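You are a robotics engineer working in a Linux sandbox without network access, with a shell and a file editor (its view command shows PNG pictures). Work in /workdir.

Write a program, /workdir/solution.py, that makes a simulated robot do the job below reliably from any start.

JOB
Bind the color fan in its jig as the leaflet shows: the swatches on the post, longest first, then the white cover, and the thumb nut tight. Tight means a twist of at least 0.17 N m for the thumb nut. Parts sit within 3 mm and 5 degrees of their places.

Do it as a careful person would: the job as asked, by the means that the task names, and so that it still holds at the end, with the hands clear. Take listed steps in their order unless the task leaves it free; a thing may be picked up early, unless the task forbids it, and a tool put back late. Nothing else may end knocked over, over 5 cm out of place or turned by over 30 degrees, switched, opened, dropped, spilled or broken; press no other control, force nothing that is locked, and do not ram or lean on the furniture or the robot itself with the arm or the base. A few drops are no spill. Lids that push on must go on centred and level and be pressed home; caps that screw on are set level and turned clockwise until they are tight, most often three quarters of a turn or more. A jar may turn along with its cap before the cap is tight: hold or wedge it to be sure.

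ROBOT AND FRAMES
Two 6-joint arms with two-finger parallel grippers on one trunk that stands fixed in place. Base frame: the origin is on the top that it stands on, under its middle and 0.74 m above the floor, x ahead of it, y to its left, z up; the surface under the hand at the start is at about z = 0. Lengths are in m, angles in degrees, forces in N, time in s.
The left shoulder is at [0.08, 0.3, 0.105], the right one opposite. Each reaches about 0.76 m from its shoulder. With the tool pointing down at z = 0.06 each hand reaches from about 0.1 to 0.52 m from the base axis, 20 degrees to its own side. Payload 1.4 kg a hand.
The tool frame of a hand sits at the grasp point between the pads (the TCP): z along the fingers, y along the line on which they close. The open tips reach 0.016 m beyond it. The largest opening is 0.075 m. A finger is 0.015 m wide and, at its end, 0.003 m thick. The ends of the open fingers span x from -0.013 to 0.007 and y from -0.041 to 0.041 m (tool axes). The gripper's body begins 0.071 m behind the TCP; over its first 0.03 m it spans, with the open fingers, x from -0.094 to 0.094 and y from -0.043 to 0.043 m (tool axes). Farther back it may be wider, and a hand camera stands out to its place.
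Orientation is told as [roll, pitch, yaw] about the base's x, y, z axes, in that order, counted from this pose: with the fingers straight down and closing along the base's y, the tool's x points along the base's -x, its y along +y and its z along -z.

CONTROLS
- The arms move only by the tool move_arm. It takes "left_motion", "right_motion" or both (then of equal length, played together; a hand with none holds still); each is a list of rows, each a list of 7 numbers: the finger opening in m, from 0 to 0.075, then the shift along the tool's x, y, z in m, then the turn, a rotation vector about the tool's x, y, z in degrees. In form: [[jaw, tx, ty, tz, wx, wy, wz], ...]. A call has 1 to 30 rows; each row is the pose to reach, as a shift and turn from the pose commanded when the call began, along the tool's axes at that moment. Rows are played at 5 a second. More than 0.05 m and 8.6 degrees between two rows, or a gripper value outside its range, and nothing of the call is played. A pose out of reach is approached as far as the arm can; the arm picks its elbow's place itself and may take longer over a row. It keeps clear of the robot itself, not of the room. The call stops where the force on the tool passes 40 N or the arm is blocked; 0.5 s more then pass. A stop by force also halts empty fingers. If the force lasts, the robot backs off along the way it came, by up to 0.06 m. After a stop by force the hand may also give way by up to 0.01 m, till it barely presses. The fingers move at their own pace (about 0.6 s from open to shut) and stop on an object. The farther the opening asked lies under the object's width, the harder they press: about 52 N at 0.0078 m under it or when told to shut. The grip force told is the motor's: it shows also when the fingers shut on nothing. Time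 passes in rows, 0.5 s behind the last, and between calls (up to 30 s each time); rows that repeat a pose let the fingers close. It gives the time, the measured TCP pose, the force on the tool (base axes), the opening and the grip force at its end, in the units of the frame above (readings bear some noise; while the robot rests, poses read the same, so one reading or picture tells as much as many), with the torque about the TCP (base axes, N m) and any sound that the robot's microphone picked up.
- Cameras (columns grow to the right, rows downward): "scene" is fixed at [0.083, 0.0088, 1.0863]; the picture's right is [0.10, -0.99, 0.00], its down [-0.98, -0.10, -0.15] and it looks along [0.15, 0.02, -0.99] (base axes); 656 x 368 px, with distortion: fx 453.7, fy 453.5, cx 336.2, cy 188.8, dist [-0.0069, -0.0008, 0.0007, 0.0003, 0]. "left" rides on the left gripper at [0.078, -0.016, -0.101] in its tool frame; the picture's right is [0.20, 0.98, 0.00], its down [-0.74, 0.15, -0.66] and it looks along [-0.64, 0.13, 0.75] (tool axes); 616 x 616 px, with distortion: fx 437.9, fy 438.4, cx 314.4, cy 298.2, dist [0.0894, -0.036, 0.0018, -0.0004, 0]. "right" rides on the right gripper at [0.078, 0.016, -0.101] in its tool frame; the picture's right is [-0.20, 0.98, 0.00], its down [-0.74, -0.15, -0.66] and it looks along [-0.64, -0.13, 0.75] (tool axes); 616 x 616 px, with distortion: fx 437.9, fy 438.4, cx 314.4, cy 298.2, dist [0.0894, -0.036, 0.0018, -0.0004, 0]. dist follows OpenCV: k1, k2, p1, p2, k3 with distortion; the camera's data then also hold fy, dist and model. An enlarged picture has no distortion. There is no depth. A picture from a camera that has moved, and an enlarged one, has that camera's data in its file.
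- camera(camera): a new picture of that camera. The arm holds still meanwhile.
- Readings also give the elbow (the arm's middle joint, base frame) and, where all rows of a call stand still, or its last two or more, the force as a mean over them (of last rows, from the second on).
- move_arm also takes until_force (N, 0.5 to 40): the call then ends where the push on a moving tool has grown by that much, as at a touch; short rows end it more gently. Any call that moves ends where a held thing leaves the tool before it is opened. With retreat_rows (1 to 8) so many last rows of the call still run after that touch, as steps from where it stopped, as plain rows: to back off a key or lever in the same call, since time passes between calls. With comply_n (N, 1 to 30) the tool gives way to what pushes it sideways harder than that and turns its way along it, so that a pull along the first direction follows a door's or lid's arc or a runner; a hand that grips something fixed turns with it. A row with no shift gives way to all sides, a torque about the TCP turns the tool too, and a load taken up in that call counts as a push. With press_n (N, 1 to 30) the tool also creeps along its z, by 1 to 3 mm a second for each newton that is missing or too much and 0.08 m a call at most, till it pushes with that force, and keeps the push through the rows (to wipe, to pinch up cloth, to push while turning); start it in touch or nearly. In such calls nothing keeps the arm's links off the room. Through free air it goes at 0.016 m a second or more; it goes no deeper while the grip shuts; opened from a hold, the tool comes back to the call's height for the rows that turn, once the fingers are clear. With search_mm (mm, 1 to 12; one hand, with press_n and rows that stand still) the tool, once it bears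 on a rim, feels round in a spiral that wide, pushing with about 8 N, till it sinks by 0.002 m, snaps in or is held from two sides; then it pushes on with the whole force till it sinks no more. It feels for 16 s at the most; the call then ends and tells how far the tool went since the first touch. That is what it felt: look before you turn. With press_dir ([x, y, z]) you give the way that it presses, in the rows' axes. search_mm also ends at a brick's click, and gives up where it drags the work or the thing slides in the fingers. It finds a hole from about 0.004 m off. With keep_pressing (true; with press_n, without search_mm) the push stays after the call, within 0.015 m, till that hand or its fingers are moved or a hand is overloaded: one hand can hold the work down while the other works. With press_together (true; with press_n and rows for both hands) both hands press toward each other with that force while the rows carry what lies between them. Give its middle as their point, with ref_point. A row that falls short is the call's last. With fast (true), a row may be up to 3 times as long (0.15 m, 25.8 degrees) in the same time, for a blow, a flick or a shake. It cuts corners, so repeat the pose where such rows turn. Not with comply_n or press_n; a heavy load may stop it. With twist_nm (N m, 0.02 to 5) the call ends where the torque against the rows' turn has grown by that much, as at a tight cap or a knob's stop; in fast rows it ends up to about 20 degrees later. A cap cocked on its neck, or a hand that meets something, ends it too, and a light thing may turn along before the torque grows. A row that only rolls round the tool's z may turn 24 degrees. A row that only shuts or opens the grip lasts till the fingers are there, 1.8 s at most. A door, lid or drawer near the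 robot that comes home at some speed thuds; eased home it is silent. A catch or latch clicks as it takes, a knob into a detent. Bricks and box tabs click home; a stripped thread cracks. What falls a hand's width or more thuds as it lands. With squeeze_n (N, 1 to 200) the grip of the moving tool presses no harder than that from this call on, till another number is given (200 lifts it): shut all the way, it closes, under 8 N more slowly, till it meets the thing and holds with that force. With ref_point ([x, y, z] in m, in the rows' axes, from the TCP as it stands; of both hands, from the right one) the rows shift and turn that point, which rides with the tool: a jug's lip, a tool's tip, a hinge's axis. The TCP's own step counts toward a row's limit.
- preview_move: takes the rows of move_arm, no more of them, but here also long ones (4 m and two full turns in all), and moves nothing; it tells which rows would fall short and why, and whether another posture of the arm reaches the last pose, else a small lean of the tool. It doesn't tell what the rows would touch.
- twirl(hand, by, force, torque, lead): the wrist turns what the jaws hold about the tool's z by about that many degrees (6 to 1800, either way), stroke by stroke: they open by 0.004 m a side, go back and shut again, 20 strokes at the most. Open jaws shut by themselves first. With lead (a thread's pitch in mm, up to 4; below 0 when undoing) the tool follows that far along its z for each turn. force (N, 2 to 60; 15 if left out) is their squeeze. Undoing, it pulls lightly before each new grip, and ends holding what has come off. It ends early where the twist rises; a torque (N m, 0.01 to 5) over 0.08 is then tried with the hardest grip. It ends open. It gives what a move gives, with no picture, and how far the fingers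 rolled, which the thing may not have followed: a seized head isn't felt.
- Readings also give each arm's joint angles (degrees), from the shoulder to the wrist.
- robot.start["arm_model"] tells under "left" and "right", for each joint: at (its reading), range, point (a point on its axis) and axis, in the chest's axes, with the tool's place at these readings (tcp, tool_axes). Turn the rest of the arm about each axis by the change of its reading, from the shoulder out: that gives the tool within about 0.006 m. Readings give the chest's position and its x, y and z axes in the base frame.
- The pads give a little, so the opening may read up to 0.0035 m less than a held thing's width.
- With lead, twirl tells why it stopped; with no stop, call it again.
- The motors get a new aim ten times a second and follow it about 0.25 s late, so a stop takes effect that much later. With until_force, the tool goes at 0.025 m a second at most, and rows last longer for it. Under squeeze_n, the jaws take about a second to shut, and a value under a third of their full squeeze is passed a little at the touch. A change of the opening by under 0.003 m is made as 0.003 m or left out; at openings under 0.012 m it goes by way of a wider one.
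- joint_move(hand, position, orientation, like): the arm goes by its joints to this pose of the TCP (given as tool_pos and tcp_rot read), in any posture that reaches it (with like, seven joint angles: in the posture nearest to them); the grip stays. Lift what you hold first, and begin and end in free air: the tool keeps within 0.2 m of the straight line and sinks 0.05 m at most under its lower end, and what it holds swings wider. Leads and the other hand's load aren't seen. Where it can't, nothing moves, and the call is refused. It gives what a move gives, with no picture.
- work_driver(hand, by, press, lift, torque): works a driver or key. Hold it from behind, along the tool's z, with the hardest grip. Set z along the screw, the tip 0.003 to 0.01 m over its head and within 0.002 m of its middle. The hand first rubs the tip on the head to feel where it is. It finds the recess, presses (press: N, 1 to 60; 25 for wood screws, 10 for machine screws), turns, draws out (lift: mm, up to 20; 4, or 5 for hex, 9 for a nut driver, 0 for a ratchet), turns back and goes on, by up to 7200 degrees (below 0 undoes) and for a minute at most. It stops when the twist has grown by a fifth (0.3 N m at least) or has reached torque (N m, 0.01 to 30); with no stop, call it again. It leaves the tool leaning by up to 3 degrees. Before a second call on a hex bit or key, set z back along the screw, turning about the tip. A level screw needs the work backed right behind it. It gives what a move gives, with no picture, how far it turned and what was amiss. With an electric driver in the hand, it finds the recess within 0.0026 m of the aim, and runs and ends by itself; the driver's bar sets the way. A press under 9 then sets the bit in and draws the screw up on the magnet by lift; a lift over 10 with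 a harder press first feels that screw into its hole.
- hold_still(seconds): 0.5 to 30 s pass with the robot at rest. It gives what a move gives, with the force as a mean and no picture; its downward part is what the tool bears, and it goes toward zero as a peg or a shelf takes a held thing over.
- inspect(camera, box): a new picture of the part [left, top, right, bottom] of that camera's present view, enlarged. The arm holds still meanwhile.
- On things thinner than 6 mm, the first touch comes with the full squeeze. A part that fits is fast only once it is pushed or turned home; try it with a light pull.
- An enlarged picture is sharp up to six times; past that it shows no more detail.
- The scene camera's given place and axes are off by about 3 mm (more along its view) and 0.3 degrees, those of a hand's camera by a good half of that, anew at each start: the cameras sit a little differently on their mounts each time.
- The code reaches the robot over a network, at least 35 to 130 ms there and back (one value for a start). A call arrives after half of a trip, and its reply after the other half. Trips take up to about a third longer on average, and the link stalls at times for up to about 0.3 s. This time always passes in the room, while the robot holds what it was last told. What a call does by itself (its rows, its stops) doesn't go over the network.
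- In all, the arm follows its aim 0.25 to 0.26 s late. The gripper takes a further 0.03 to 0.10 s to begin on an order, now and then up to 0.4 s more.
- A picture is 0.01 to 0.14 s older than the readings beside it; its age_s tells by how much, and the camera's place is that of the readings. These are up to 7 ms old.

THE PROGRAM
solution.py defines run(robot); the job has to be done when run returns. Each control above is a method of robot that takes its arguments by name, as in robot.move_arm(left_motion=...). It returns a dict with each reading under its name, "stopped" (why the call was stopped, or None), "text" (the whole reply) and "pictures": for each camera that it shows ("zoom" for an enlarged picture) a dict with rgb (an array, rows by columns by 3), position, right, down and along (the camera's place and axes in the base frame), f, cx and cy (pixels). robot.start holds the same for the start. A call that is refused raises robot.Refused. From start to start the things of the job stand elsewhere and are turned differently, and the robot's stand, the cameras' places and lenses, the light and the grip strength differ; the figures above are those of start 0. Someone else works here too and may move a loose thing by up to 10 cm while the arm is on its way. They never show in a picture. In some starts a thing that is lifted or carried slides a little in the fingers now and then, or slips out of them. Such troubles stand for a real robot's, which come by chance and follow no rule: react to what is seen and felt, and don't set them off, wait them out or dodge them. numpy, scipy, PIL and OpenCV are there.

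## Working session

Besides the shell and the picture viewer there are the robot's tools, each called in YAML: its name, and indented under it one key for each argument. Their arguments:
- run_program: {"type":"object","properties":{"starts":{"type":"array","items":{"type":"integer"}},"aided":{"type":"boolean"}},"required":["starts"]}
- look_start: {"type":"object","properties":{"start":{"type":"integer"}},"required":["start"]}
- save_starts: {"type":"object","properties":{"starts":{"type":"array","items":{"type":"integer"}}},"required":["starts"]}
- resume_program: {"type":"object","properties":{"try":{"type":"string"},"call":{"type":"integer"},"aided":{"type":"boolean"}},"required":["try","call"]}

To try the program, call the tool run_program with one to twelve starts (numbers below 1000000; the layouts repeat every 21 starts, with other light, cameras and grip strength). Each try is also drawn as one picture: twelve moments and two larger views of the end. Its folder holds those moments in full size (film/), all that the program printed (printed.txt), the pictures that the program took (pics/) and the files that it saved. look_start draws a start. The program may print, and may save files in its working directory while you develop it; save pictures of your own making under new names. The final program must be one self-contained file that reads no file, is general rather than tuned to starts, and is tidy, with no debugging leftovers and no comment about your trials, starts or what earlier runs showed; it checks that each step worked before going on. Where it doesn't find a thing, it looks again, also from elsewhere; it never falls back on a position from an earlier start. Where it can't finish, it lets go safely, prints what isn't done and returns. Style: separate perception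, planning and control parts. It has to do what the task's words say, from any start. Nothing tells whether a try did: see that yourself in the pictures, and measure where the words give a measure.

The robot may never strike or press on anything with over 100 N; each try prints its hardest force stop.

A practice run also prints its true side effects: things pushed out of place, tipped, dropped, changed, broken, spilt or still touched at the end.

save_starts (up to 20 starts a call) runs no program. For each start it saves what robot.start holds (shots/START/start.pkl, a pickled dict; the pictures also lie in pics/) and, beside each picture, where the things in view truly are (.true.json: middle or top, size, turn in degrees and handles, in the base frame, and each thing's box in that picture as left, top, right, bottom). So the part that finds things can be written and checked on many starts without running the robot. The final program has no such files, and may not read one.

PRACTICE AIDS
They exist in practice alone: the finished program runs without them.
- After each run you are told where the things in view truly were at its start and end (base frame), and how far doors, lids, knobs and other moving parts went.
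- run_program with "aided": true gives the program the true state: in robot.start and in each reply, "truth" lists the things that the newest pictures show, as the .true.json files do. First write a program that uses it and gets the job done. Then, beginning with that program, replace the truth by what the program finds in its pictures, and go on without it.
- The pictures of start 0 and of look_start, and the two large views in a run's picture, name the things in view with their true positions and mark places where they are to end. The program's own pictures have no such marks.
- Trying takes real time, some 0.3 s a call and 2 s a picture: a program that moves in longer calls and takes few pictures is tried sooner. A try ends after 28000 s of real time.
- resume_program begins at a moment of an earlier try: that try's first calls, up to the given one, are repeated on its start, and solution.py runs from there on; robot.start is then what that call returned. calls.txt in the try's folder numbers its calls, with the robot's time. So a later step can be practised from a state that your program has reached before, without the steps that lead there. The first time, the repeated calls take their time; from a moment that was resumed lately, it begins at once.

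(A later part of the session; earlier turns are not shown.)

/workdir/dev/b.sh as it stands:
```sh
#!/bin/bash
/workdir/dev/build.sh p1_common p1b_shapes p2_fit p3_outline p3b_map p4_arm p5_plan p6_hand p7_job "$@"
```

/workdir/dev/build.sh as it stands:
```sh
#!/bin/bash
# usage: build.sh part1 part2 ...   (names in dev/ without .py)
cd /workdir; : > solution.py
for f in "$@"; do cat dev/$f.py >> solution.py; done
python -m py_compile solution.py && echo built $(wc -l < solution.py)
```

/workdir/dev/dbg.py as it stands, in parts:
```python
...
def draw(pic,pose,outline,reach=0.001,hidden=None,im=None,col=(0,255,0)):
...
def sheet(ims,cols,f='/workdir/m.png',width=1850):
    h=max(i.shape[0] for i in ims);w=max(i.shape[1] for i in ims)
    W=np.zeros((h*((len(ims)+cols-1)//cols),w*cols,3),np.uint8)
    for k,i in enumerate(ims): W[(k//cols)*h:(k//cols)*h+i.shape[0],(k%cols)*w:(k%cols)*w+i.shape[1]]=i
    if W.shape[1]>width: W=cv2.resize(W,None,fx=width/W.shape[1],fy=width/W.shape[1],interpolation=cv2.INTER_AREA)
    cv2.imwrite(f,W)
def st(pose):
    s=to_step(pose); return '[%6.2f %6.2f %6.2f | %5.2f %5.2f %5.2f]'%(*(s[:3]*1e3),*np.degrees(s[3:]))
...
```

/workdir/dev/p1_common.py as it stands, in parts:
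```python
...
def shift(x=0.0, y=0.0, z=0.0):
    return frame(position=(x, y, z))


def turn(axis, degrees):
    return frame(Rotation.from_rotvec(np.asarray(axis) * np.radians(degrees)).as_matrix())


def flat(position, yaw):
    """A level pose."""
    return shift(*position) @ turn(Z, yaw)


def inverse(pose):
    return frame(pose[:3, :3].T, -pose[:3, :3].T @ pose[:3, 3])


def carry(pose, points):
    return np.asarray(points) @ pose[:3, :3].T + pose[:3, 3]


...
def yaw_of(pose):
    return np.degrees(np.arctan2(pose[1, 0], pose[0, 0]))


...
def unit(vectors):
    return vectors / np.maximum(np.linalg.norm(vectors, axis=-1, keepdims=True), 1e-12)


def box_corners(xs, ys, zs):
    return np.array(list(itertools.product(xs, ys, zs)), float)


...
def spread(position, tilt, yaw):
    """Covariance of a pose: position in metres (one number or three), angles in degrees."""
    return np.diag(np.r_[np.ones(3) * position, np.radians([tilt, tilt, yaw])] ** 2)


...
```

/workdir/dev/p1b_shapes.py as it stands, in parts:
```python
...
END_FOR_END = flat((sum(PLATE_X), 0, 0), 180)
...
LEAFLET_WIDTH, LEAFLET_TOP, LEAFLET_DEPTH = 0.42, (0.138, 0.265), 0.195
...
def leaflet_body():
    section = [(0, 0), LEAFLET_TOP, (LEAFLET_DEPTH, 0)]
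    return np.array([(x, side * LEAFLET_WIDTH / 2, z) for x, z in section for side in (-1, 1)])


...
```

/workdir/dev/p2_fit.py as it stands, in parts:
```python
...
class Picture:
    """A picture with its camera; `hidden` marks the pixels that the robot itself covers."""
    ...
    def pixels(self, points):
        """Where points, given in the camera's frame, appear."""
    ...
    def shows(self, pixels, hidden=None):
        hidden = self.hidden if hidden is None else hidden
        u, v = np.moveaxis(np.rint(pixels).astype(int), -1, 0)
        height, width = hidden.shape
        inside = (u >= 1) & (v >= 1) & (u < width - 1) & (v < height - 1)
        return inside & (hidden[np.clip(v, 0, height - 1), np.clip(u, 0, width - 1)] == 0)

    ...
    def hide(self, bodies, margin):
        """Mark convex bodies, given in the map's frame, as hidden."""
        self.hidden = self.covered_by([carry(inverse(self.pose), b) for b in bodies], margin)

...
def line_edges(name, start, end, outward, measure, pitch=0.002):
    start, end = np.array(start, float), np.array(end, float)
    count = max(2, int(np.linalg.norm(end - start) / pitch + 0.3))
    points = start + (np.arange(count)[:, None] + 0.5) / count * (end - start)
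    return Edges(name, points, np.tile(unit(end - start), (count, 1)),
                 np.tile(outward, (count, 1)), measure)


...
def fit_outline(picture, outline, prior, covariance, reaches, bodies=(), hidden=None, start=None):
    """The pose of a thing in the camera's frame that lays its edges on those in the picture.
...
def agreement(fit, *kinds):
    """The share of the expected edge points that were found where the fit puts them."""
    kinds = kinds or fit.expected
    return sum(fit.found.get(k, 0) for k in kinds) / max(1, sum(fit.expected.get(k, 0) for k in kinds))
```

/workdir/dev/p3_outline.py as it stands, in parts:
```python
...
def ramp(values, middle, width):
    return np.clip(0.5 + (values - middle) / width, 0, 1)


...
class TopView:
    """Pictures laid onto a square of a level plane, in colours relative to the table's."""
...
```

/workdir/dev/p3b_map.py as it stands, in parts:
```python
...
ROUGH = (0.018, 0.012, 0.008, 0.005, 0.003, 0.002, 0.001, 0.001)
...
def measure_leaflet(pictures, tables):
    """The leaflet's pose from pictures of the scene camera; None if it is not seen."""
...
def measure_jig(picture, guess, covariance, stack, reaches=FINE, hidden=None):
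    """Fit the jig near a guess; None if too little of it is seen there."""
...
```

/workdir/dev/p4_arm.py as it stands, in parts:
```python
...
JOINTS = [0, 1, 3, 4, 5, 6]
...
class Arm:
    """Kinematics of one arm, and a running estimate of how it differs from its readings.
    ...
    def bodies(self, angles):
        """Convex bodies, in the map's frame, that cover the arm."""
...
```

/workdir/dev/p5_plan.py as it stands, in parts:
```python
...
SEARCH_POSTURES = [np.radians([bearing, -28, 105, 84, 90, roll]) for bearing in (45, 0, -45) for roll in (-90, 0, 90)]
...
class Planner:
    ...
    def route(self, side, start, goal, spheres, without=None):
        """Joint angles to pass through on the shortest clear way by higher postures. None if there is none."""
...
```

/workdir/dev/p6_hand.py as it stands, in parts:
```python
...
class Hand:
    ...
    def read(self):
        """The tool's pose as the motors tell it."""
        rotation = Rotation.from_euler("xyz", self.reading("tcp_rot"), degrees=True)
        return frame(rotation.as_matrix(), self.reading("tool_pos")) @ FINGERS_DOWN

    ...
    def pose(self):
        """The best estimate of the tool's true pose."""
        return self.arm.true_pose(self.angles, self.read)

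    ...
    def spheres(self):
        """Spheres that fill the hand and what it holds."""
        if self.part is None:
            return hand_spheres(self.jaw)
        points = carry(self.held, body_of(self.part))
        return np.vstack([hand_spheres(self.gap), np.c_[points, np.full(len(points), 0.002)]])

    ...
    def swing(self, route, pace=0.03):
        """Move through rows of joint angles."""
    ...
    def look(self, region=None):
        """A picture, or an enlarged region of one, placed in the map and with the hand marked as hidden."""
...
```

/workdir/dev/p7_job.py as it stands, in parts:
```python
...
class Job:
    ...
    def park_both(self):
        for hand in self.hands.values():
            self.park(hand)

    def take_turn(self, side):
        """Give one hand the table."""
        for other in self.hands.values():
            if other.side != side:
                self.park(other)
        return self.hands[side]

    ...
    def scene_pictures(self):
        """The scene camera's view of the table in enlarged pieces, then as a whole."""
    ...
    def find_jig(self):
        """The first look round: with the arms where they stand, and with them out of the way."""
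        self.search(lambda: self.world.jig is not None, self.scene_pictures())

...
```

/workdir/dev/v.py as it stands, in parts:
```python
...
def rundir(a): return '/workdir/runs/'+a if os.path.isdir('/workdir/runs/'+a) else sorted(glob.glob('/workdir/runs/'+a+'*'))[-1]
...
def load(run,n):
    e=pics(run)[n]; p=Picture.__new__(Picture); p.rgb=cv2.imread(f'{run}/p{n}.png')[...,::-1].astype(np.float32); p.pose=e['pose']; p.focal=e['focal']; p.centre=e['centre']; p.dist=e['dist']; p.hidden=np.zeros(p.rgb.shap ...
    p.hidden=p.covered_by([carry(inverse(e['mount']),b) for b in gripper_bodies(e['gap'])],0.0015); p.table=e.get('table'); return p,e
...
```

save_starts:
  starts: [47,52,126,127,128,129,130,131,132,133,134,135,136,137,138,139,140,141,142,143]

```text
shots/47: start.pkl, pics/000_scene.true.json, pics/000_right.true.json, pics/000_left.true.json
shots/52: start.pkl, pics/000_scene.true.json, pics/000_right.true.json, pics/000_left.true.json
shots/126: start.pkl, pics/000_scene.true.json, pics/000_right.true.json, pics/000_left.true.json
shots/127: start.pkl, pics/000_scene.true.json, pics/000_right.true.json, pics/000_left.true.json
shots/128: start.pkl, pics/000_scene.true.json, pics/000_right.true.json, pics/000_left.true.json
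shots/129: start.pkl, pics/000_scene.true.json, pics/000_right.true.json, pics/000_left.true.json
shots/130: start.pkl, pics/000_scene.true.json, pics/000_right.true.json, pics/000_left.true.json
shots/131: start.pkl, pics/000_scene.true.json, pics/000_right.true.json, pics/000_left.true.json
shots/132: start.pkl, pics/000_scene.true.json, pics/000_right.true.json, pics/000_left.true.json
shots/133: start.pkl, pics/000_scene.true.json, pics/000_right.true.json, pics/000_left.true.json
shots/134: start.pkl, pics/000_scene.true.json, pics/000_right.true.json, pics/000_left.true.json
shots/135: start.pkl, pics/000_scene.true.json, pics/000_right.true.json, pics/000_left.true.json
shots/136: start.pkl, pics/000_scene.true.json, pics/000_right.true.json, pics/000_left.true.json
shots/137: start.pkl, pics/000_scene.true.json, pics/000_right.true.json, pics/000_left.true.json
shots/138: start.pkl, pics/000_scene.true.json, pics/000_right.true.json, pics/000_left.true.json
shots/139: start.pkl, pics/000_scene.true.json, pics/000_right.true.json, pics/000_left.true.json
shots/140: start.pkl, pics/000_scene.true.json, pics/000_right.true.json, pics/000_left.true.json
shots/141: start.pkl, pics/000_scene.true.json, pics/000_right.true.json, pics/000_left.true.json
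shots/142: start.pkl, pics/000_scene.true.json, pics/000_right.true.json, pics/000_left.true.json
shots/143: start.pkl, pics/000_scene.true.json, pics/000_right.true.json, pics/000_left.true.json
```

```bash
cd /workdir; cat > dev/q1.py <<'E'
import pickle,glob,os,numpy as np,cv2
R=[]
for s in sorted(int(x) for x in os.listdir('/workdir/shots')):
    S=pickle.load(open(f'/workdir/shots/{s}/start.pkl','rb')); d=S['pictures']['scene']; p=np.array(d['position']); v=p-[0.35,-0.1,0]
    R.append((np.degrees(np.arcsin(v[2]/np.linalg.norm(v))),s,np.degrees(np.arctan2(v[1],v[0])),np.linalg.norm(v),d['f'],p,d['rgb']))
R.sort(key=lambda r:r[0])
print(' '.join('%d:e%.0f,a%.0f,d%.1f'%(r[1],r[0],r[2],r[3]) for r in R))
ims=[]
for r in R[:20]:
    im=np.ascontiguousarray(r[6][...,::-1]).astype(np.uint8); cv2.putText(im,'%d e%.0f'%(r[1],r[0]),(5,30),0,1,(0,255,255),2); ims.append(cv2.resize(im,(462,259),interpolation=cv2.INTER_AREA))
cv2.imwrite('/workdir/m.png',np.vstack([np.hstack(ims[i:i+4]) for i in range(0,20,4)]))
E
python dev/q1.py
```

```text
140:e20,a-112,d1.3 52:e21,a129,d1.4 72:e36,a-178,d1.3 108:e36,a145,d1.5 95:e37,a-74,d1.2 79:e37,a139,d1.1 101:e38,a146,d1.0 93:e39,a-179,d1.3 129:e39,a146,d1.5 139:e40,a150,d1.1 68:e42,a-80,d1.5 97:e43,a150,d1.1 16:e43,a123,d2.3 116:e43,a-72,d1.3 126:e44,a133,d1.1 122:e46,a-122,d1.7 13:e48,a144,d1.1 84:e49,a136,d1.1 76:e49,a137,d1.1 112:e50,a133,d1.1 118:e50,a140,d1.1 111:e51,a138,d1.1 74:e51,a-76,d1.3 80:e53,a-105,d1.0 69:e53,a131,d1.1 136:e54,a143,d1.1 17:e56,a143,d1.0 7:e56,a138,d1.1 143:e56,a144,d1.0 137:e61,a-165,d1.1 81:e62,a163,d1.1 132:e65,a161,d1.1 65:e65,a135,d1.1 138:e65,a144,d1.1 64:e66,a159,d1.5 103:e66,a-167,d1.5 96:e66,a147,d1.1 94:e66,a-155,d1.5 15:e67,a148,d1.5 117:e67,a138,d1.1 66:e67,a-144,d1.2 10:e67,a-143,d1.1 87:e67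,a-150,d1.5 6:e67,a160,d1.1 11:e67,a-101,d1.2 63:e68,a-149,d1.5 100:e68,a163,d1.1 89:e68,a-105,d1.1 107:e68,a159,d1.1 67:e68,a151,d1.1 4:e68,a145,d1.1 3:e68,a-133,d1.2 131:e68,a-124,d1.5 47:e68,a-101,d1.1 75:e68,a145,d1.1 114:e69,a-78,d1.1 124:e69,a-164,d1.5 82:e69,a-153,d1.1 115:e69,a-156,d1.5 1:e69,a152,d1.5 142:e69,a169,d1.1 121:e69,a161,d1.1 113:e70,a147,d1.1 130:e70,a159,d1.1 102:e70,a-112,d1.2 109:e70,a150,d1.1 86:e70,a155,d1.1 119:e70,a140,d1.1 120:e70,a152,d1.1 78:e70,a150,d1.1 90:e70,a159,d1.1 71:e70,a175,d1.1 99:e70,a170,d1.1 12:e70,a171,d1.4 9:e71,a-96,d1.1 127:e71,a151,d1.5 14:e71,a135,d1.1 85:e72,a159,d1.2 98:e72,a142,d1.1 5:e72,a-112,d1.1 88:e72,a162,d1.1 18:e72,a-121,d1.2 123:e72,a-170,d1.5 70:e73,a-151,d1.1 73:e73,a-148,d1.1 133:e73,a-164,d1.5 106:e73,a152,d1.2 141:e73,a177,d1.1 105:e73,a-157,d1.1 91:e73,a-143,d1.1 110:e73,a-119,d1.1 19:e74,a-143,d1.1 128:e74,a144,d1.1 2:e74,a161,d1.1 77:e75,a154,d1.1 0:e75,a158,d1.1 135:e75,a-105,d1.1 8:e75,a148,d1.1 92:e76,a148,d1.1 134:e77,a173,d1.1
```

View /workdir/m.png

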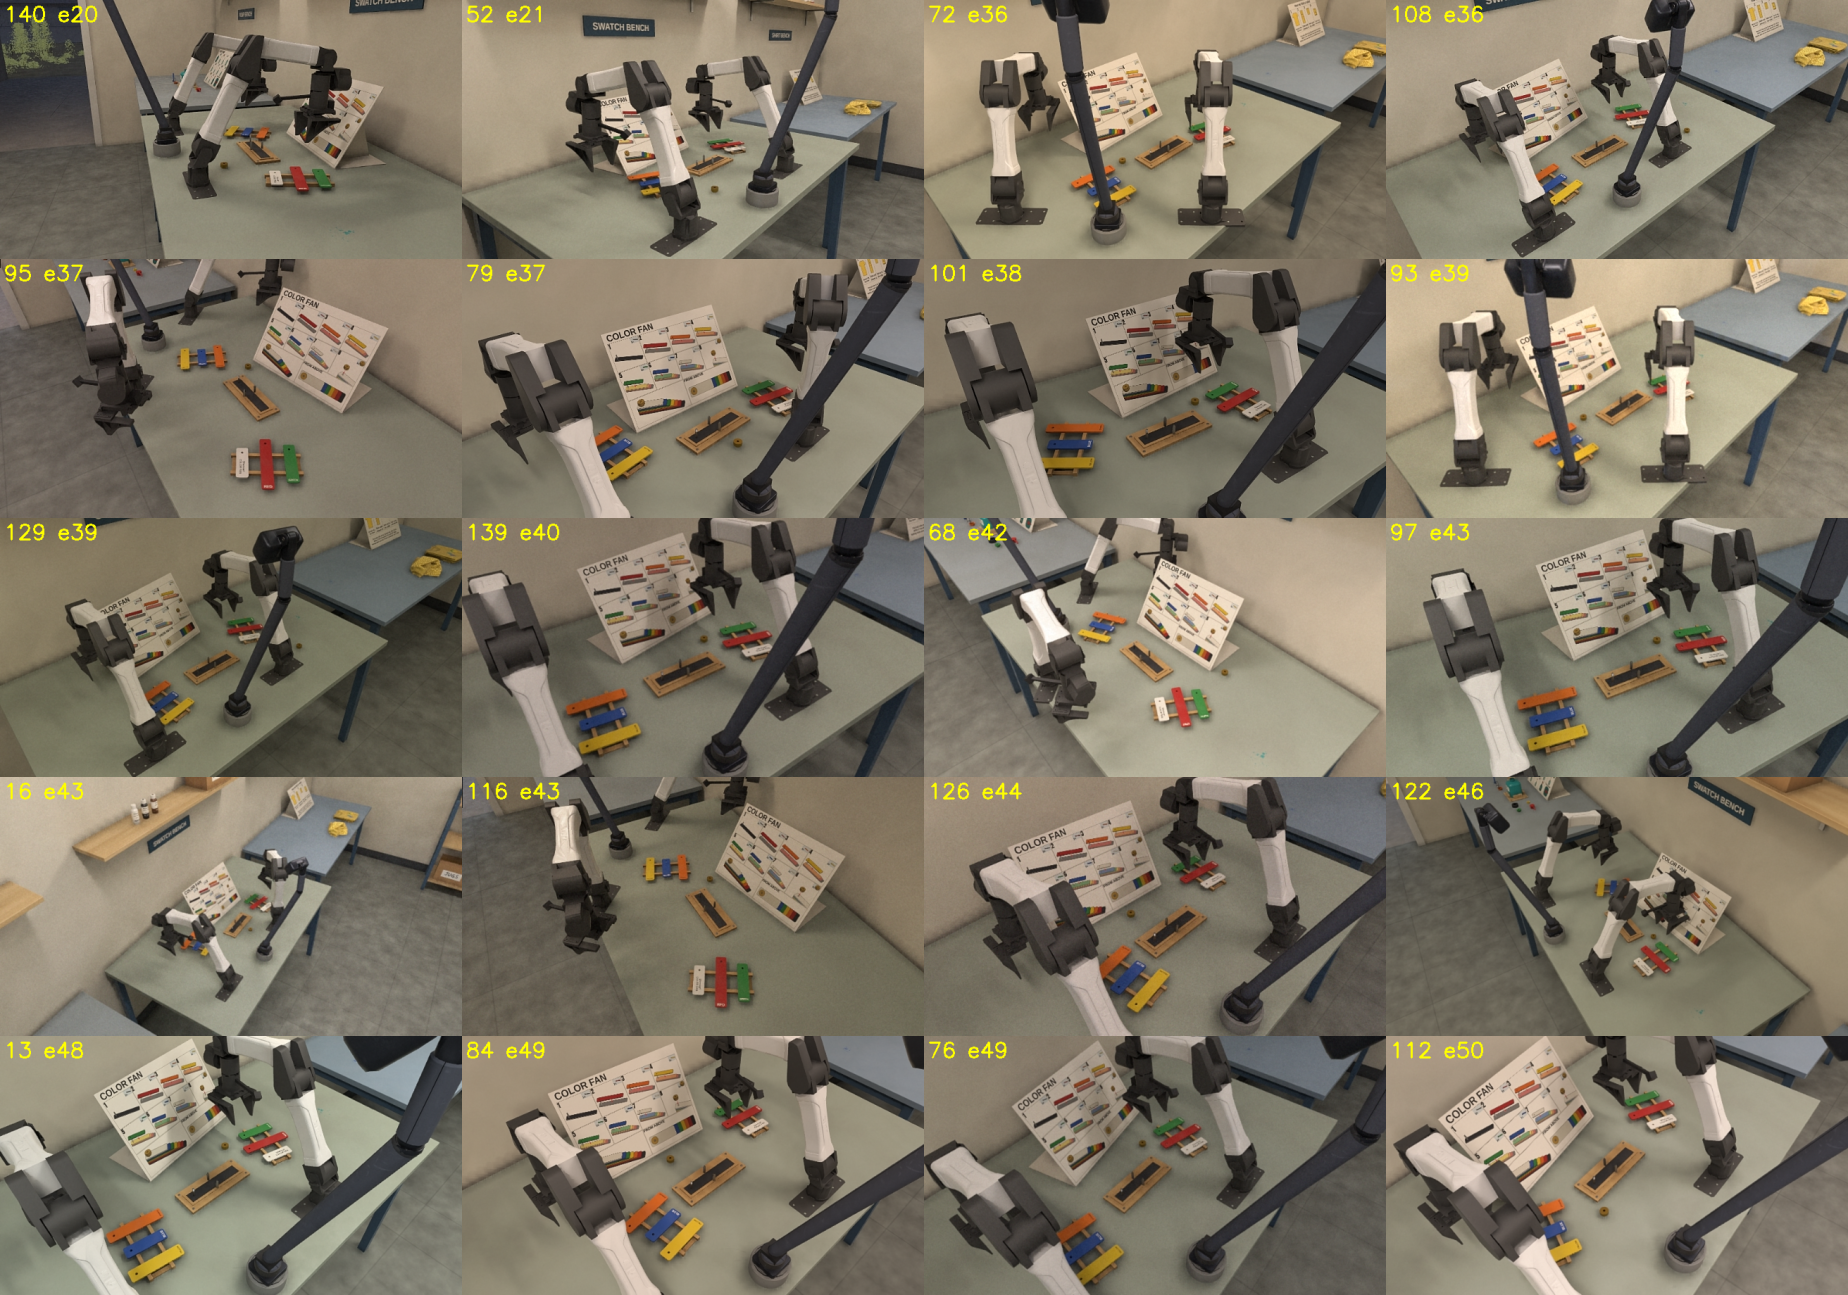

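```bash
cd /workdir
cat > dev/q2.py <<'E'
exec(open('/workdir/dev/v.py').read().split("if __name__")[0])
def fs(f): return 'None' if f is None else '%.2f '%agreement(f)+' '.join('%s %d/%d'%(k[:2],f.found[k],f.expected[k]) for k in f.found)
run=rundir('031_start47'); S=pickle.load(open(run+'/states.pkl','rb')); jig=S[16]['world']['jig']; ims=[]
for n in range(3):
    p,e=load(run,n)
    f=fit_outline(p,jig_outline,inverse(p.pose)@jig,spread(0.02,5,5),ROUGH)
    eye,ray=p.pose[:3,3],p.pose[:3,2]; c=carry(jig,(0.075,0,0))
    g=find_jig(TopView([p],[p.table_colour],(*c[:2],0.012),0.2,0.0015))
    print(n,fs(f),st(inverse(jig)@p.pose@f.pose),'| find',g is not None and st(inverse(jig)@g))
    im=draw(p,inverse(p.pose)@jig,jig_outline,col=(255,0,0)); ims.append(draw(p,f.pose,jig_outline,im=im))
    if g is not None:
        for q in(g,g@END_FOR_END):
            h=measure_jig(p,q,spread(0.02,5,5),[],ROUGH); print('     ',fs(h),h and st(inverse(jig)@h.pose))
    print('   table',p.table_colour)
sheet(ims,3)
E
python dev/q2.py
```

```text
0 0.26 en 37/102 pi 3/32 po 16/126 si 50/148 [  6.89   6.70 -51.90 |  2.17 -15.80 -1.34] | find [ -6.36  18.38   0.00 |  0.00  0.00  0.00]
      0.98 en 87/87 pi 32/32 po 120/126 si 103/103 [ -7.01  18.56   0.81 |  3.78 -0.88  0.53]
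      0.92 en 87/87 pi 8/32 po 121/126 si 103/103 [143.00  19.87   3.12 |  1.39  6.05 -179.36]
   table [176. 169. 146.]
1 0.29 en 35/89 pi 11/32 po 17/126 si 48/142 [ -4.50   2.22  -8.55 |  2.99 -2.82  0.42] | find [ -5.29  20.26   0.00 |  0.00  0.00  1.00]
      0.98 en 84/84 pi 32/32 po 120/126 si 105/105 [ -6.50  20.88   0.28 |  3.62 -0.82  0.57]
      0.92 en 85/85 pi 9/32 po 120/126 si 105/105 [143.52  22.31   2.44 |  1.26  5.77 -179.33]
   table [194. 185. 160.]
2 0.30 en 17/147 pi 12/32 po 17/126 si 76/106 [ 16.99   6.19 -43.17 | -12.37 -10.66  1.85] | find [ -6.35  17.08   0.00 |  0.00  0.00  1.00]
      0.98 en 86/86 pi 32/32 po 120/126 si 102/102 [ -7.67  17.31   0.70 |  3.91 -0.87  0.67]
      0.91 en 86/86 pi 7/32 po 120/126 si 102/102 [142.34  18.98   3.01 |  1.38  6.21 -179.21]
   table [164. 156. 135.]
```

View /workdir/m.png

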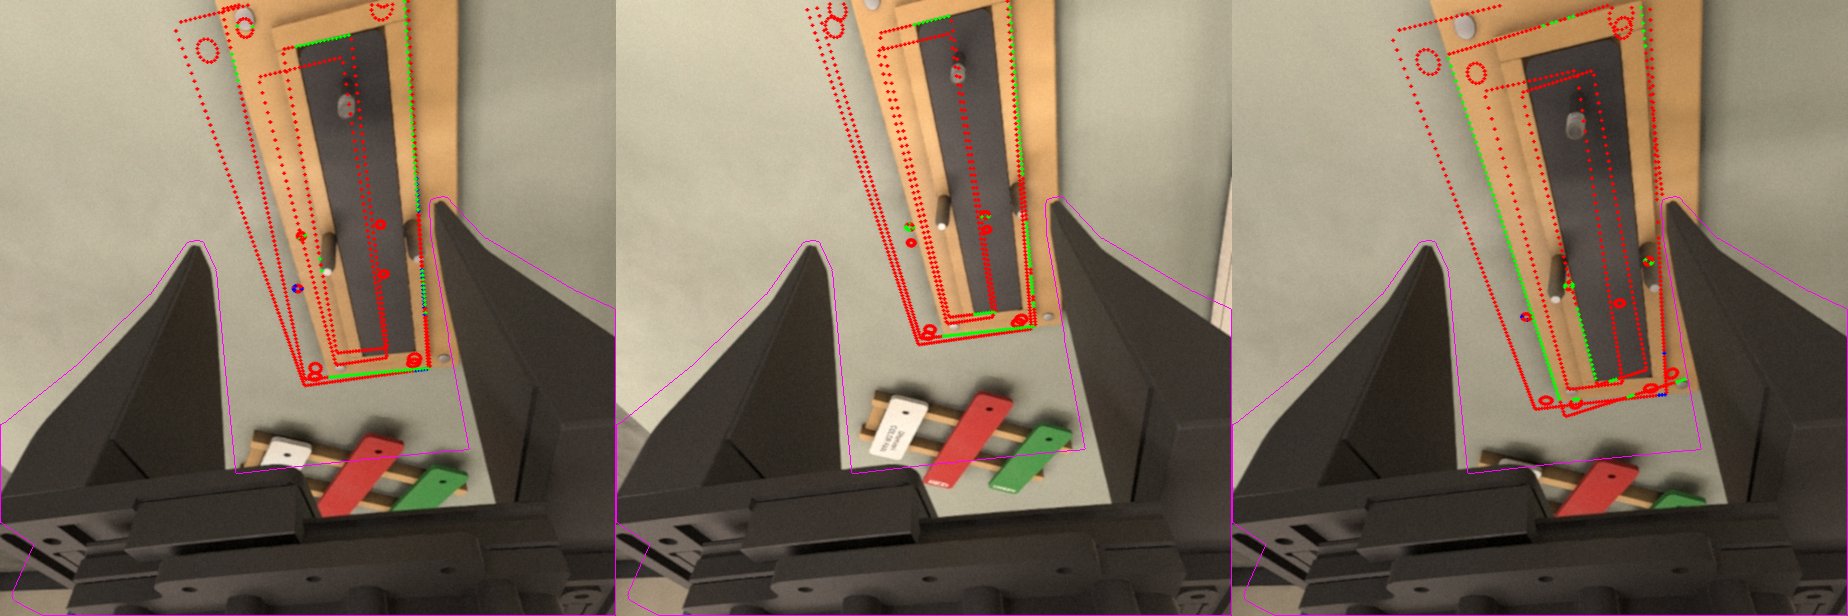

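```bash
cd /workdir; cat > dev/q3.py <<'E'
for f in('p1_common','p1b_shapes','p2_fit','p3_outline','p3b_map','p4_arm','p5_plan','dbg'): exec(open(f'/workdir/dev/{f}.py').read())
import json,glob,time
from multiprocessing import Pool
STARTS=sorted(int(x) for x in os.listdir('/workdir/shots'))
TRUE={}
for s in STARTS:
    for f in glob.glob(f'/workdir/shots/{s}/pics/*.true.json'):
        t=json.load(open(f)); t=t if isinstance(t,list) else t.get('things',t)
        for o in t: TRUE.setdefault(s%21,{}).setdefault(o['name'],o)
def start_picture(s):
    S=pickle.load(open(f'/workdir/shots/{s}/start.pkl','rb')); p=Picture(S['pictures']['scene']); bodies=[]
    for side in('left','right'): bodies+=Arm(S['arm_model'][side],np.array(S['chest position'])).bodies(np.radians(np.array(S[side+'_joint angles'])[JOINTS]))
    p.hide(bodies,0.008); return p
if __name__=='__main__':
    print(TRUE[0]['fan leaflet'],TRUE[0]['red swatch'],list(TRUE[0]))
    print([(k,'fan leaflet' in v) for k,v in sorted(TRUE.items()) if 'fan leaflet' not in v])
E
python dev/q3.py
```

```text
{'name': 'fan leaflet', 'centre': [0.602, -0.032, 0.133], 'size': [0.42, 0.193, 0.265], 'yaw': -93.0, 'tilt': 0, 'foot_top_z': [0.0, 0.265], 'box': [285, -3, 491, 104]} {'name': 'red swatch', 'centre': [0.441, -0.379, 0.014], 'size': [0.17, 0.034, 0.004], 'yaw': -95.0, 'tilt': 0, 'foot_top_z': [0.012, 0.016], 'box': [477, 118, 524, 139]} ['red swatch', 'orange swatch', 'yellow swatch', 'green swatch', 'blue swatch', 'fan front cover', 'thumb nut', 'drying rest', 'fan back cover', 'fan leaflet']
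[(6, False), (8, False), (15, False)]
```

```bash
cd /workdir; cat > dev/q4.py <<'E'
exec(open('/workdir/dev/q3.py').read().split("if __name__=='__main__':")[0])
def true_leaflet(s):
    o=TRUE[s%21].get('fan leaflet')
    return None if o is None else flat((*o['centre'][:2],0),o['yaw']+90)@shift(-0.0965)
def layers(p):
    size=int(0.02*p.focal[0]/np.linalg.norm(p.pose[:3,3]-[0.5,0,0.1]))
    light=(p.rgb/p.table_colour).min(2)
    paper=cv2.morphologyEx(light,cv2.MORPH_CLOSE,np.ones((2*size+1,)*2))
    ink=cv2.blur(np.minimum(1-light/paper,0.3),(2*size+1,)*2)
    return paper,ink
if __name__=='__main__':
    ims=[]; rows=[]
    for s in STARTS:
        p=start_picture(s); paper,ink=layers(p); L=true_leaflet(s)
        if L is not None:
            pts=np.array([(LEAFLET_TOP[0]*v,u*0.21,LEAFLET_TOP[1]*v) for u in np.linspace(-.9,.9,14) for v in np.linspace(.05,.95,10)])
            px=p.pixels(carry(inverse(p.pose)@L,pts)); ok=p.shows(px); u,v=np.rint(px[ok]).astype(int).T
            if ok.sum()>5: rows.append((s,ok.mean(),*np.percentile(paper[v,u],[10,50]),*np.percentile(ink[v,u],[10,50])))
        if s in(140,52,72,129,122,101,0,16):
            ims+=[p.rgb[...,::-1].astype(np.uint8),np.dstack([p.hidden*150,255*ramp(paper,1.15,0.2)*ramp(ink,0.04,0.03),100*ramp(paper,1.15,0.2)]).astype(np.uint8)]
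    r=np.array(rows); print(np.percentile(r[:,1:],[0,5,25,50,100],axis=0)); sheet(ims,4)
E
python dev/q4.py
```

```text
[[0.0429 0.3711 1.2119 0.029  0.0755]
 [0.4771 1.0733 1.2823 0.0385 0.0936]
 [0.8286 1.1308 1.3789 0.0461 0.1044]
 [0.9    1.2056 1.4228 0.0507 0.1099]
 [1.     1.5366 1.5741 0.0762 0.1311]]
```

View /workdir/m.png

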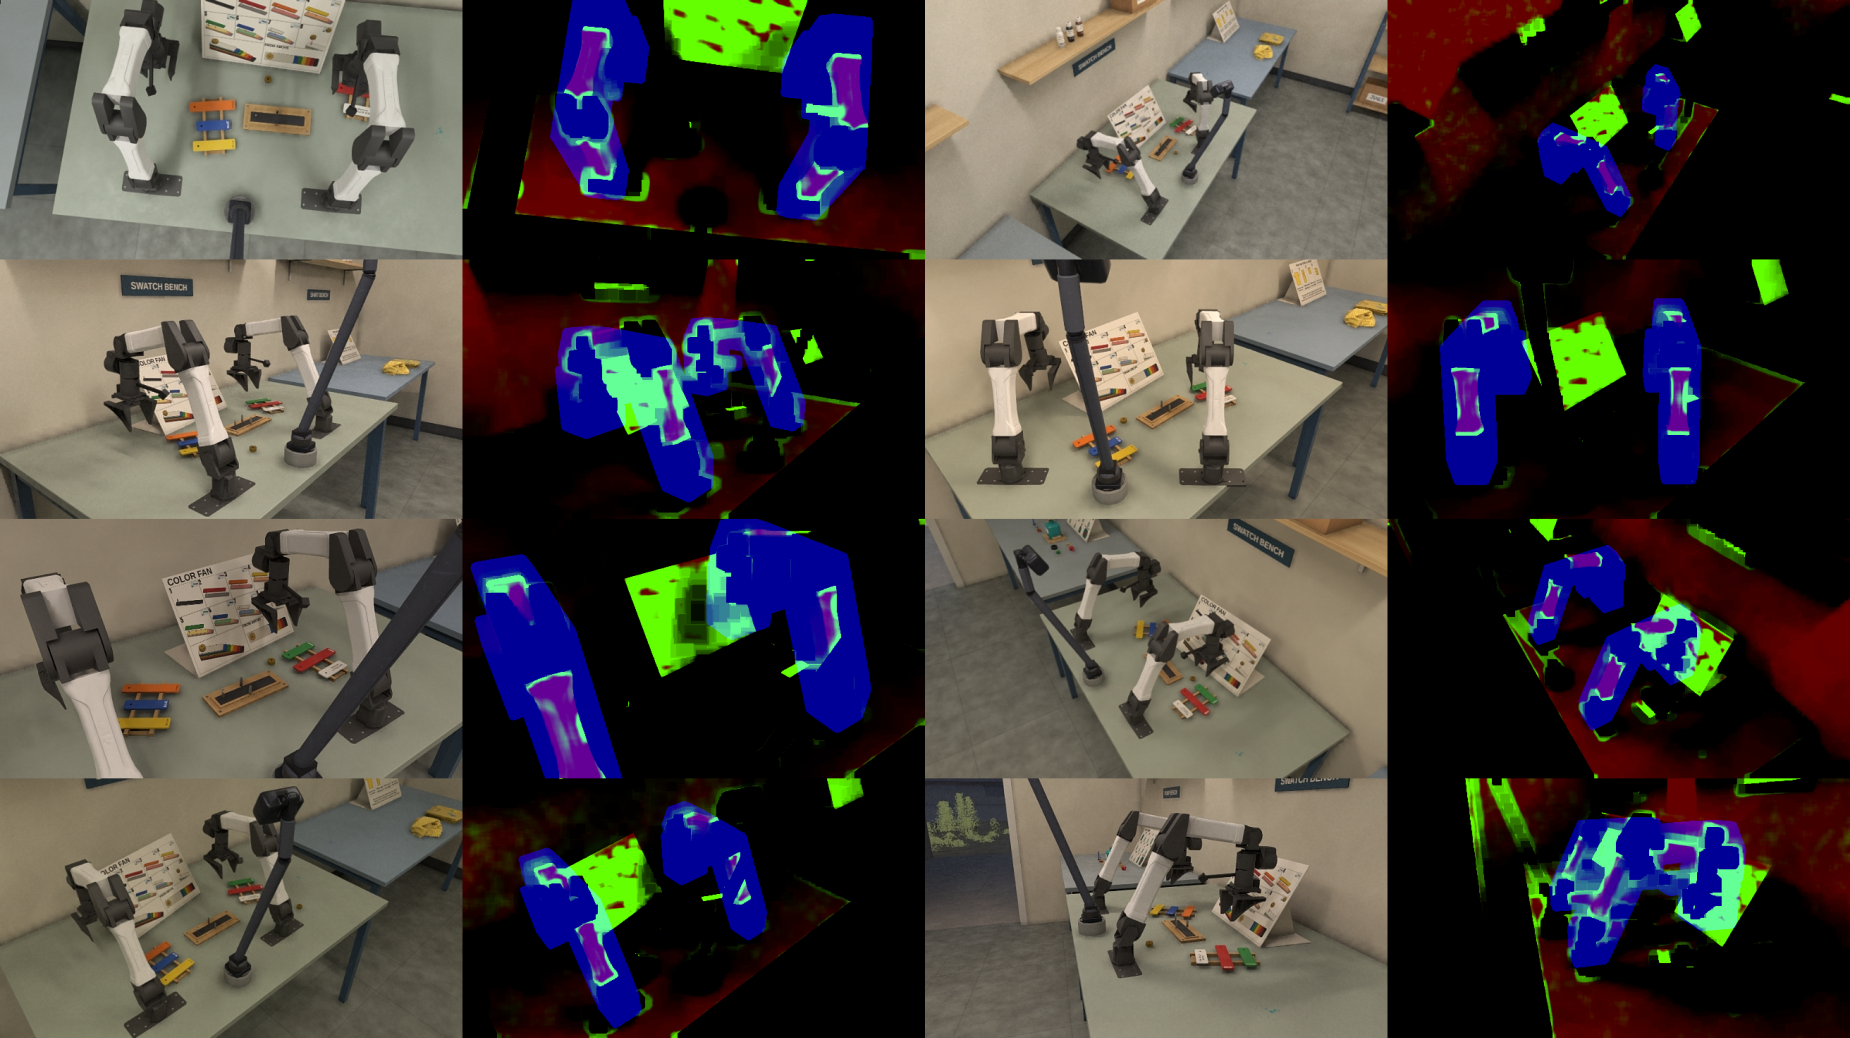

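```bash
cd /workdir; cat > dev/q5.py <<'E'
exec(open('/workdir/dev/q4.py').read().split("if __name__=='__main__':\n    ims")[0].replace('def layers','def layers_'))
def print_votes(picture):
    light = (picture.rgb / picture.table_colour).min(2) + 0.01
    size = (int(0.02 * picture.focal[0] / np.linalg.norm(picture.pose[:3, 3] - (0.5, 0, 0.1))) * 2 + 1,) * 2
    paper = cv2.morphologyEx(light, cv2.MORPH_CLOSE, np.ones(size))
    ink = cv2.blur(np.minimum(1 - light / paper, 0.3), size)
    printed = ramp(paper, 1.12, 0.2) * ramp(ink, 0.04, 0.03)
    return cv2.blur(np.where(picture.hidden, printed / 2, 2 * printed - 1), size).astype(np.float32)
def find_leaflet2(pictures):
    face = np.array([(up * LEAFLET_TOP[0], across * LEAFLET_WIDTH, up * LEAFLET_TOP[1])
                     for up in np.linspace(0.05, 0.95, 8) for across in np.linspace(-0.46, 0.46, 11)])
    votes = [print_votes(picture) for picture in pictures]
    def best(places, yaws):
        def scores(yaw):
            points = places[:, None] + carry(turn(Z, yaw), face)
            pixels = [picture.pixels(carry(inverse(picture.pose), points)).astype(np.float32) for picture in pictures]
            return np.mean([cv2.remap(v, p, None, cv2.INTER_LINEAR) for v, p in zip(votes, pixels)], (0, 2))
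        table = np.array([scores(yaw) for yaw in yaws])
        i, j = np.unravel_index(table.argmax(), table.shape)
        return table[i, j], places[j], yaws[i]
    _, place, yaw = best(box_corners(np.arange(0.2, 0.8, 0.02), np.arange(-0.6, 0.6, 0.02), (0,)), np.arange(-80, 81, 5))
    steps = np.arange(-0.04, 0.041, 0.004)
    score, place, yaw = best(place + box_corners(steps, steps, (0,)), yaw + np.arange(-8, 9))
    return score, flat(place, yaw)
def outline2(eye,reach):
    def bright(c): return 3*np.log(c.min(-1)+10)
    half,(x,z)=LEAFLET_WIDTH/2,LEAFLET_TOP; up=unit(np.array([x,0,z]))
    return [line_edges("foot",(0,-half,0),(0,half,0),-up,bright,0.008),line_edges("top",(x,-half,z),(x,half,z),up,bright,0.008)]+[line_edges("side",(0,s*half,0),(x,s*half,z),s*Y,bright,0.008) for s in(-1,1)]
def err(L,p):
    if p is None or L is None: return None
    c=leaflet_body(); return np.abs(carry(inverse(L),carry(p,c))-c)[:,:2].max(0)*1e3
def one(s):
    p=start_picture(s); t=time.time(); sc,g=find_leaflet2([p]); t=time.time()-t; L=true_leaflet(s)
    old=measure_leaflet([p],[p.table_colour])
    f=fit_outline(p,outline2,inverse(p.pose)@g,spread((0.015,0.015,0.001),0.2,2),(0.025,0.015,0.008,0.004)); q=p.pose@f.pose; q=flat((*q[:2,3],0),yaw_of(q))
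    f2=fit_outline(p,outline2,inverse(p.pose)@g,spread((0.015,0.015,0.001),0.2,2),(0.025,0.015,0.008,0.004),hidden=None) if 0 else None
    return s,sc,err(L,g),err(L,q),err(L,old) if old is not None else 'none',agreement(f),t,(st(g),st(q),old is not None and st(old))
if __name__=='__main__':
    with Pool(2) as P: R=P.map(one,STARTS)
    K=[r for r in R if r[2] is not None]
    for k,lab in((2,'region'),(3,'outline'),(4,'old')):
        a=np.array([r[k] for r in K if not isinstance(r[k],str)]); print(lab,len(a),np.percentile(a,[50,90,97,100],axis=0).T.round(0).tolist())
    print('score',np.percentile([r[1] for r in R],[0,2,5,25,50]),'time',np.mean([r[6] for r in R]))
    for r in K:
        if max(r[3])>18 or r[1]<0.35 or isinstance(r[4],str) or max(r[4])>18: print(r[0],'%.2f'%r[1],r[2].round(),r[3].round(),r[4] if isinstance(r[4],str) else r[4].round(),'%.2f'%r[5])
    for r in R:
        if r[2] is None: print(r[0]%21,r[0],'%.2f'%r[1],r[7][1],r[7][2])
E
time python dev/q5.py
```

```text
region 85 [[27.0, 317.0, 350.0, 368.0], [12.0, 378.0, 466.0, 485.0]]
outline 85 [[12.0, 319.0, 353.0, 361.0], [6.0, 378.0, 468.0, 501.0]]
old 58 [[9.0, 17.0, 344.0, 450.0], [5.0, 59.0, 303.0, 413.0]]
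score [0.3887 0.4321 0.5159 0.6504 0.7104] time 0.5160665392875672
0 0.57 [41. 31.] [4. 4.] [14. 31.] 1.00
3 0.71 [29. 22.] [22. 14.] [23.  5.] 0.47
4 0.72 [17.  3.] [6. 1.] [ 9. 59.] 0.76
7 0.78 [46. 10.] [9. 2.] [300. 273.] 0.69
10 0.70 [368. 410.] [361. 413.] [2. 3.] 0.17
11 0.82 [331. 448.] [330. 448.] [3. 1.] 0.20
12 0.58 [17.  1.] [24.  5.] [11.  3.] 0.69
13 0.59 [259. 268.] [248. 252.] none 0.12
16 0.68 [27. 17.] [19.  4.] [11.  2.] 0.70
17 0.55 [311. 345.] [301. 337.] none 0.18
19 0.56 [29. 12.] [16.  1.] none 0.63
52 0.52 [284. 222.] [285. 224.] none 1.00
64 0.62 [17.  3.] [15.  4.] none 0.73
66 0.63 [31. 12.] [17.  3.] none 0.48
67 0.61 [31.  9.] [7. 1.] [10. 59.] 0.89
72 0.77 [344. 471.] [343. 469.] [12. 66.] 0.25
73 0.66 [27. 12.] [14.  8.] none 0.62
76 0.71 [56. 25.] [15.  9.] none 0.50
77 0.59 [28.  6.] [4. 4.] none 0.74
80 0.41 [321. 485.] [320. 501.] none 0.09
82 0.64 [354. 418.] [352. 424.] none 0.11
84 0.62 [327. 319.] [325. 330.] [450. 376.] 0.12
85 0.43 [44. 19.] [60. 23.] none 0.46
87 0.65 [24. 21.] [13. 11.] [19. 24.] 0.58
88 0.69 [17. 11.] [5. 2.] [ 8. 59.] 1.00
93 0.77 [346. 476.] [351. 483.] [19. 78.] 0.17
94 0.69 [20.  7.] [23. 11.] none 0.68
97 0.68 [282. 304.] [284. 303.] none 0.18
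101 0.66 [291. 387.] [300. 389.] none 0.20
103 0.68 [17.  1.] [20.  1.] none 0.78
105 0.65 [39. 14.] [3. 5.] none 0.63
108 0.72 [279. 213.] [282. 223.] none 0.12
112 0.55 [282. 227.] [286. 242.] [ 4. 11.] 0.11
115 0.73 [15.  7.] [14.  1.] none 0.67
117 0.68 [40.  9.] [30. 10.] none 0.49
118 0.81 [74. 36.] [18.  9.] [2. 1.] 0.55
122 0.44 [304. 448.] [317. 467.] none 0.14
123 0.86 [19.  7.] [24.  7.] [13.  7.] 0.65
126 0.80 [363. 364.] [358. 361.] none 0.12
129 0.70 [294. 234.] [297. 245.] [449. 413.] 0.13
130 0.69 [10. 14.] [4. 2.] [ 3. 59.] 1.00
136 0.77 [25. 17.] [2. 6.] none 0.67
137 0.95 [347. 461.] [354. 445.] [1. 1.] 0.21
138 0.63 [36.  9.] [8. 1.] none 0.66
139 0.67 [283. 294.] [289. 286.] none 0.18
140 0.55 [203. 209.] [215. 222.] none 0.34
143 0.51 [127.  54.] [97. 51.] none 0.18
6 6 0.85 [494.67 -126.11   0.00 |  0.00  0.00  8.12] [494.87 -126.41   0.00 |  0.00  0.00  8.02]
8 8 0.88 [517.15 -222.75   0.00 |  0.00  0.00 -8.10] [517.57 -222.82   0.00 |  0.00  0.00 -8.11]
15 15 0.86 [479.66 -271.94   0.00 |  0.00  0.00  2.07] [479.78 -272.31   0.00 |  0.00  0.00  1.86]
6 69 0.66 [494.44 -126.04   0.00 |  0.00  0.00  8.68] [493.96 -126.61   0.00 |  0.00  0.00  8.08]
8 71 0.69 [511.61 -222.29   0.00 |  0.00  0.00 -7.44] [512.20 -222.58   0.00 |  0.00  0.00 -7.50]
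15 78 0.88 [473.67 -265.02   0.00 |  0.00  0.00  2.12] [474.35 -265.03   0.00 |  0.00  0.00  2.05]
6 90 0.83 [496.36 -118.78   0.00 |  0.00  0.00  7.99] [496.31 -118.56   0.00 |  0.00  0.00  7.92]
8 92 0.81 [513.28 -221.17   0.00 |  0.00  0.00 -7.77] [513.53 -221.31   0.00 |  0.00  0.00 -7.83]
15 99 0.77 [480.50 -262.83   0.00 |  0.00  0.00  1.70] [481.22 -263.00   0.00 |  0.00  0.00  1.74]
6 111 0.77 [491.41 -132.15   0.00 |  0.00  0.00  7.59] [491.74 -132.75   0.00 |  0.00  0.00  7.41]
8 113 0.78 [513.63 -232.62   0.00 |  0.00  0.00 -7.75] [513.85 -233.11   0.00 |  0.00  0.00 -7.81]
15 120 0.83 [475.76 -265.42   0.00 |  0.00  0.00  2.21] [475.93 -265.61   0.00 |  0.00  0.00  2.04]
6 132 0.84 [499.06 -129.09   0.00 |  0.00  0.00  7.76] [499.43 -129.07   0.00 |  0.00  0.00  7.72]
8 134 0.66 [515.37 -228.59   0.00 |  0.00  0.00 -8.08] [515.75 -228.70   0.00 |  0.00  0.00 -8.04]
15 141 0.78 [470.25 -272.07   0.00 |  0.00  0.00  2.27] [470.71 -272.22   0.00 |  0.00  0.00  2.22]
real	0m43.557s
user	1m9.303s
sys	0m13.071s
```

```bash
cd /workdir; python - <<'E'
s=open('dev/q5.py').read()
a=s.index('    def best(places'); b=s.index('    _, place, yaw = best(')
s=s[:a]+'''    normal = unit(np.array([-LEAFLET_TOP[1], 0, LEAFLET_TOP[0]]))
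    def best(places, yaws):
        def scores(yaw):
            total = 0
            for picture, vote in zip(pictures, votes):
                points = carry(inverse(picture.pose), places[:, None] + carry(turn(Z, yaw), face))
                areas = np.maximum((picture.pose[:3, 3] - places) @ carry(turn(Z, yaw), normal), 0)[:, None] / np.maximum(points[..., 2], 0.1) ** 3
                total = total + np.array([cv2.remap(vote, picture.pixels(points).astype(np.float32), None, cv2.INTER_LINEAR) * areas, areas]).sum(2)
            return total
        table = np.array([scores(yaw) for yaw in yaws])
        i, j = np.unravel_index(table[:, 0].argmax(), table[:, 0].shape)
        return table[i, 0, j] / table[i, 1, j], places[j], yaws[i]
'''+s[b:]
s=s.replace("    for r in R:\n        if r[2] is None: print","    for r in R:\n        if 0 and r[2] is None: print")
open('dev/q5.py','w').write(s)
E
time python dev/q5.py
```

```text
region 85 [[18.0, 32.0, 61.0, 334.0], [9.0, 30.0, 94.0, 306.0]]
outline 85 [[9.0, 22.0, 52.0, 341.0], [4.0, 11.0, 93.0, 344.0]]
old 58 [[9.0, 17.0, 344.0, 450.0], [5.0, 59.0, 303.0, 413.0]]
score [0.2904 0.3431 0.4207 0.5929 0.6939] time 0.5217059779167176
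0 0.55 [41. 31.] [4. 4.] [14. 31.] 1.00
3 0.70 [20. 13.] [22.  8.] [23.  5.] 0.49
4 0.71 [22.  7.] [6. 1.] [ 9. 59.] 0.76
7 0.80 [28.  4.] [9. 2.] [300. 273.] 0.69
12 0.59 [17.  1.] [24.  5.] [11.  3.] 0.69
13 0.54 [27. 18.] [12.  4.] none 0.52
16 0.65 [ 7. 15.] [20.  4.] [11.  2.] 0.70
17 0.53 [19. 12.] [11.  5.] none 0.63
19 0.57 [21. 10.] [16.  1.] none 0.63
52 0.29 [334. 306.] [341. 344.] none 0.33
64 0.63 [17.  3.] [15.  4.] none 0.73
66 0.62 [19.  6.] [19.  6.] none 0.42
67 0.60 [20.  2.] [7. 1.] [10. 59.] 0.89
72 0.58 [51. 68.] [40. 40.] [12. 66.] 0.37
73 0.64 [23.  8.] [14.  8.] none 0.62
76 0.69 [23. 20.] [6. 3.] none 0.51
77 0.60 [28.  6.] [4. 4.] none 0.74
80 0.43 [11.  7.] [13.  6.] none 0.89
82 0.44 [20.  9.] [9. 5.] none 0.71
84 0.48 [ 11. 119.] [ 17. 127.] [450. 376.] 0.47
85 0.40 [29. 14.] [2. 9.] none 1.00
87 0.64 [20. 18.] [14. 11.] [19. 24.] 0.58
88 0.66 [17. 11.] [5. 2.] [ 8. 59.] 1.00
93 0.55 [72. 83.] [63. 64.] [19. 78.] 0.25
94 0.69 [20.  7.] [23. 11.] none 0.68
97 0.45 [18. 17.] [6. 2.] none 0.68
101 0.44 [12.  9.] [9. 3.] none 0.76
103 0.70 [17.  1.] [20.  1.] none 0.78
105 0.63 [10. 12.] [16.  9.] none 0.47
106 0.34 [33. 15.] [8. 3.] [8. 2.] 1.00
108 0.43 [51. 55.] [42. 23.] none 0.38
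112 0.44 [ 18. 100.] [ 25. 112.] [ 4. 11.] 0.35
115 0.72 [7. 4.] [14.  1.] none 0.68
117 0.68 [25.  7.] [14.  4.] none 0.66
122 0.36 [ 7. 13.] [21.  2.] none 0.89
123 0.85 [19.  9.] [25.  8.] [13.  7.] 0.61
126 0.62 [24. 24.] [13.  3.] none 0.67
129 0.43 [76. 88.] [71. 76.] [449. 413.] 0.17
130 0.67 [10. 14.] [4. 2.] [ 3. 59.] 1.00
136 0.77 [14. 13.] [2. 6.] none 0.67
138 0.65 [13.  1.] [7. 1.] none 0.66
139 0.42 [17. 18.] [8. 4.] none 0.79
140 0.31 [21. 55.] [14. 30.] none 0.61
143 0.53 [23.  7.] [11.  2.] none 0.68
real	0m42.410s
user	1m8.606s
sys	0m12.365s
```

```bash
cd /workdir; cat > dev/e15.py <<'E'

def _pack(p): return dict(rgb=p.rgb.astype(np.uint8),pose=p.pose,focal=p.focal,centre=p.centre,dist=p.dist,hidden=p.hidden)
def _run(robot):
    j=Job(robot); D=dict(first=[_pack(p) for p in j.scene_pictures()]); j.park_both(); D['parked']=[_pack(p) for p in j.scene_pictures()]; D['hand']=[]
    pickle.dump(D,open('survey.pkl','wb'))
    if robot.start['pictures']['scene']['position'][2]<0.6:
        for side,posture in itertools.product(j.hands,SEARCH_POSTURES):
            h=j.take_turn(side); route=j.planner.route(side,h.angles,posture,h.spheres())
            if route: h.swing(route); D['hand'].append(_pack(h.look()))
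        pickle.dump(D,open('survey.pkl','wb'))
E
dev/b.sh dbg trace e15
```

```text
built 2207
```

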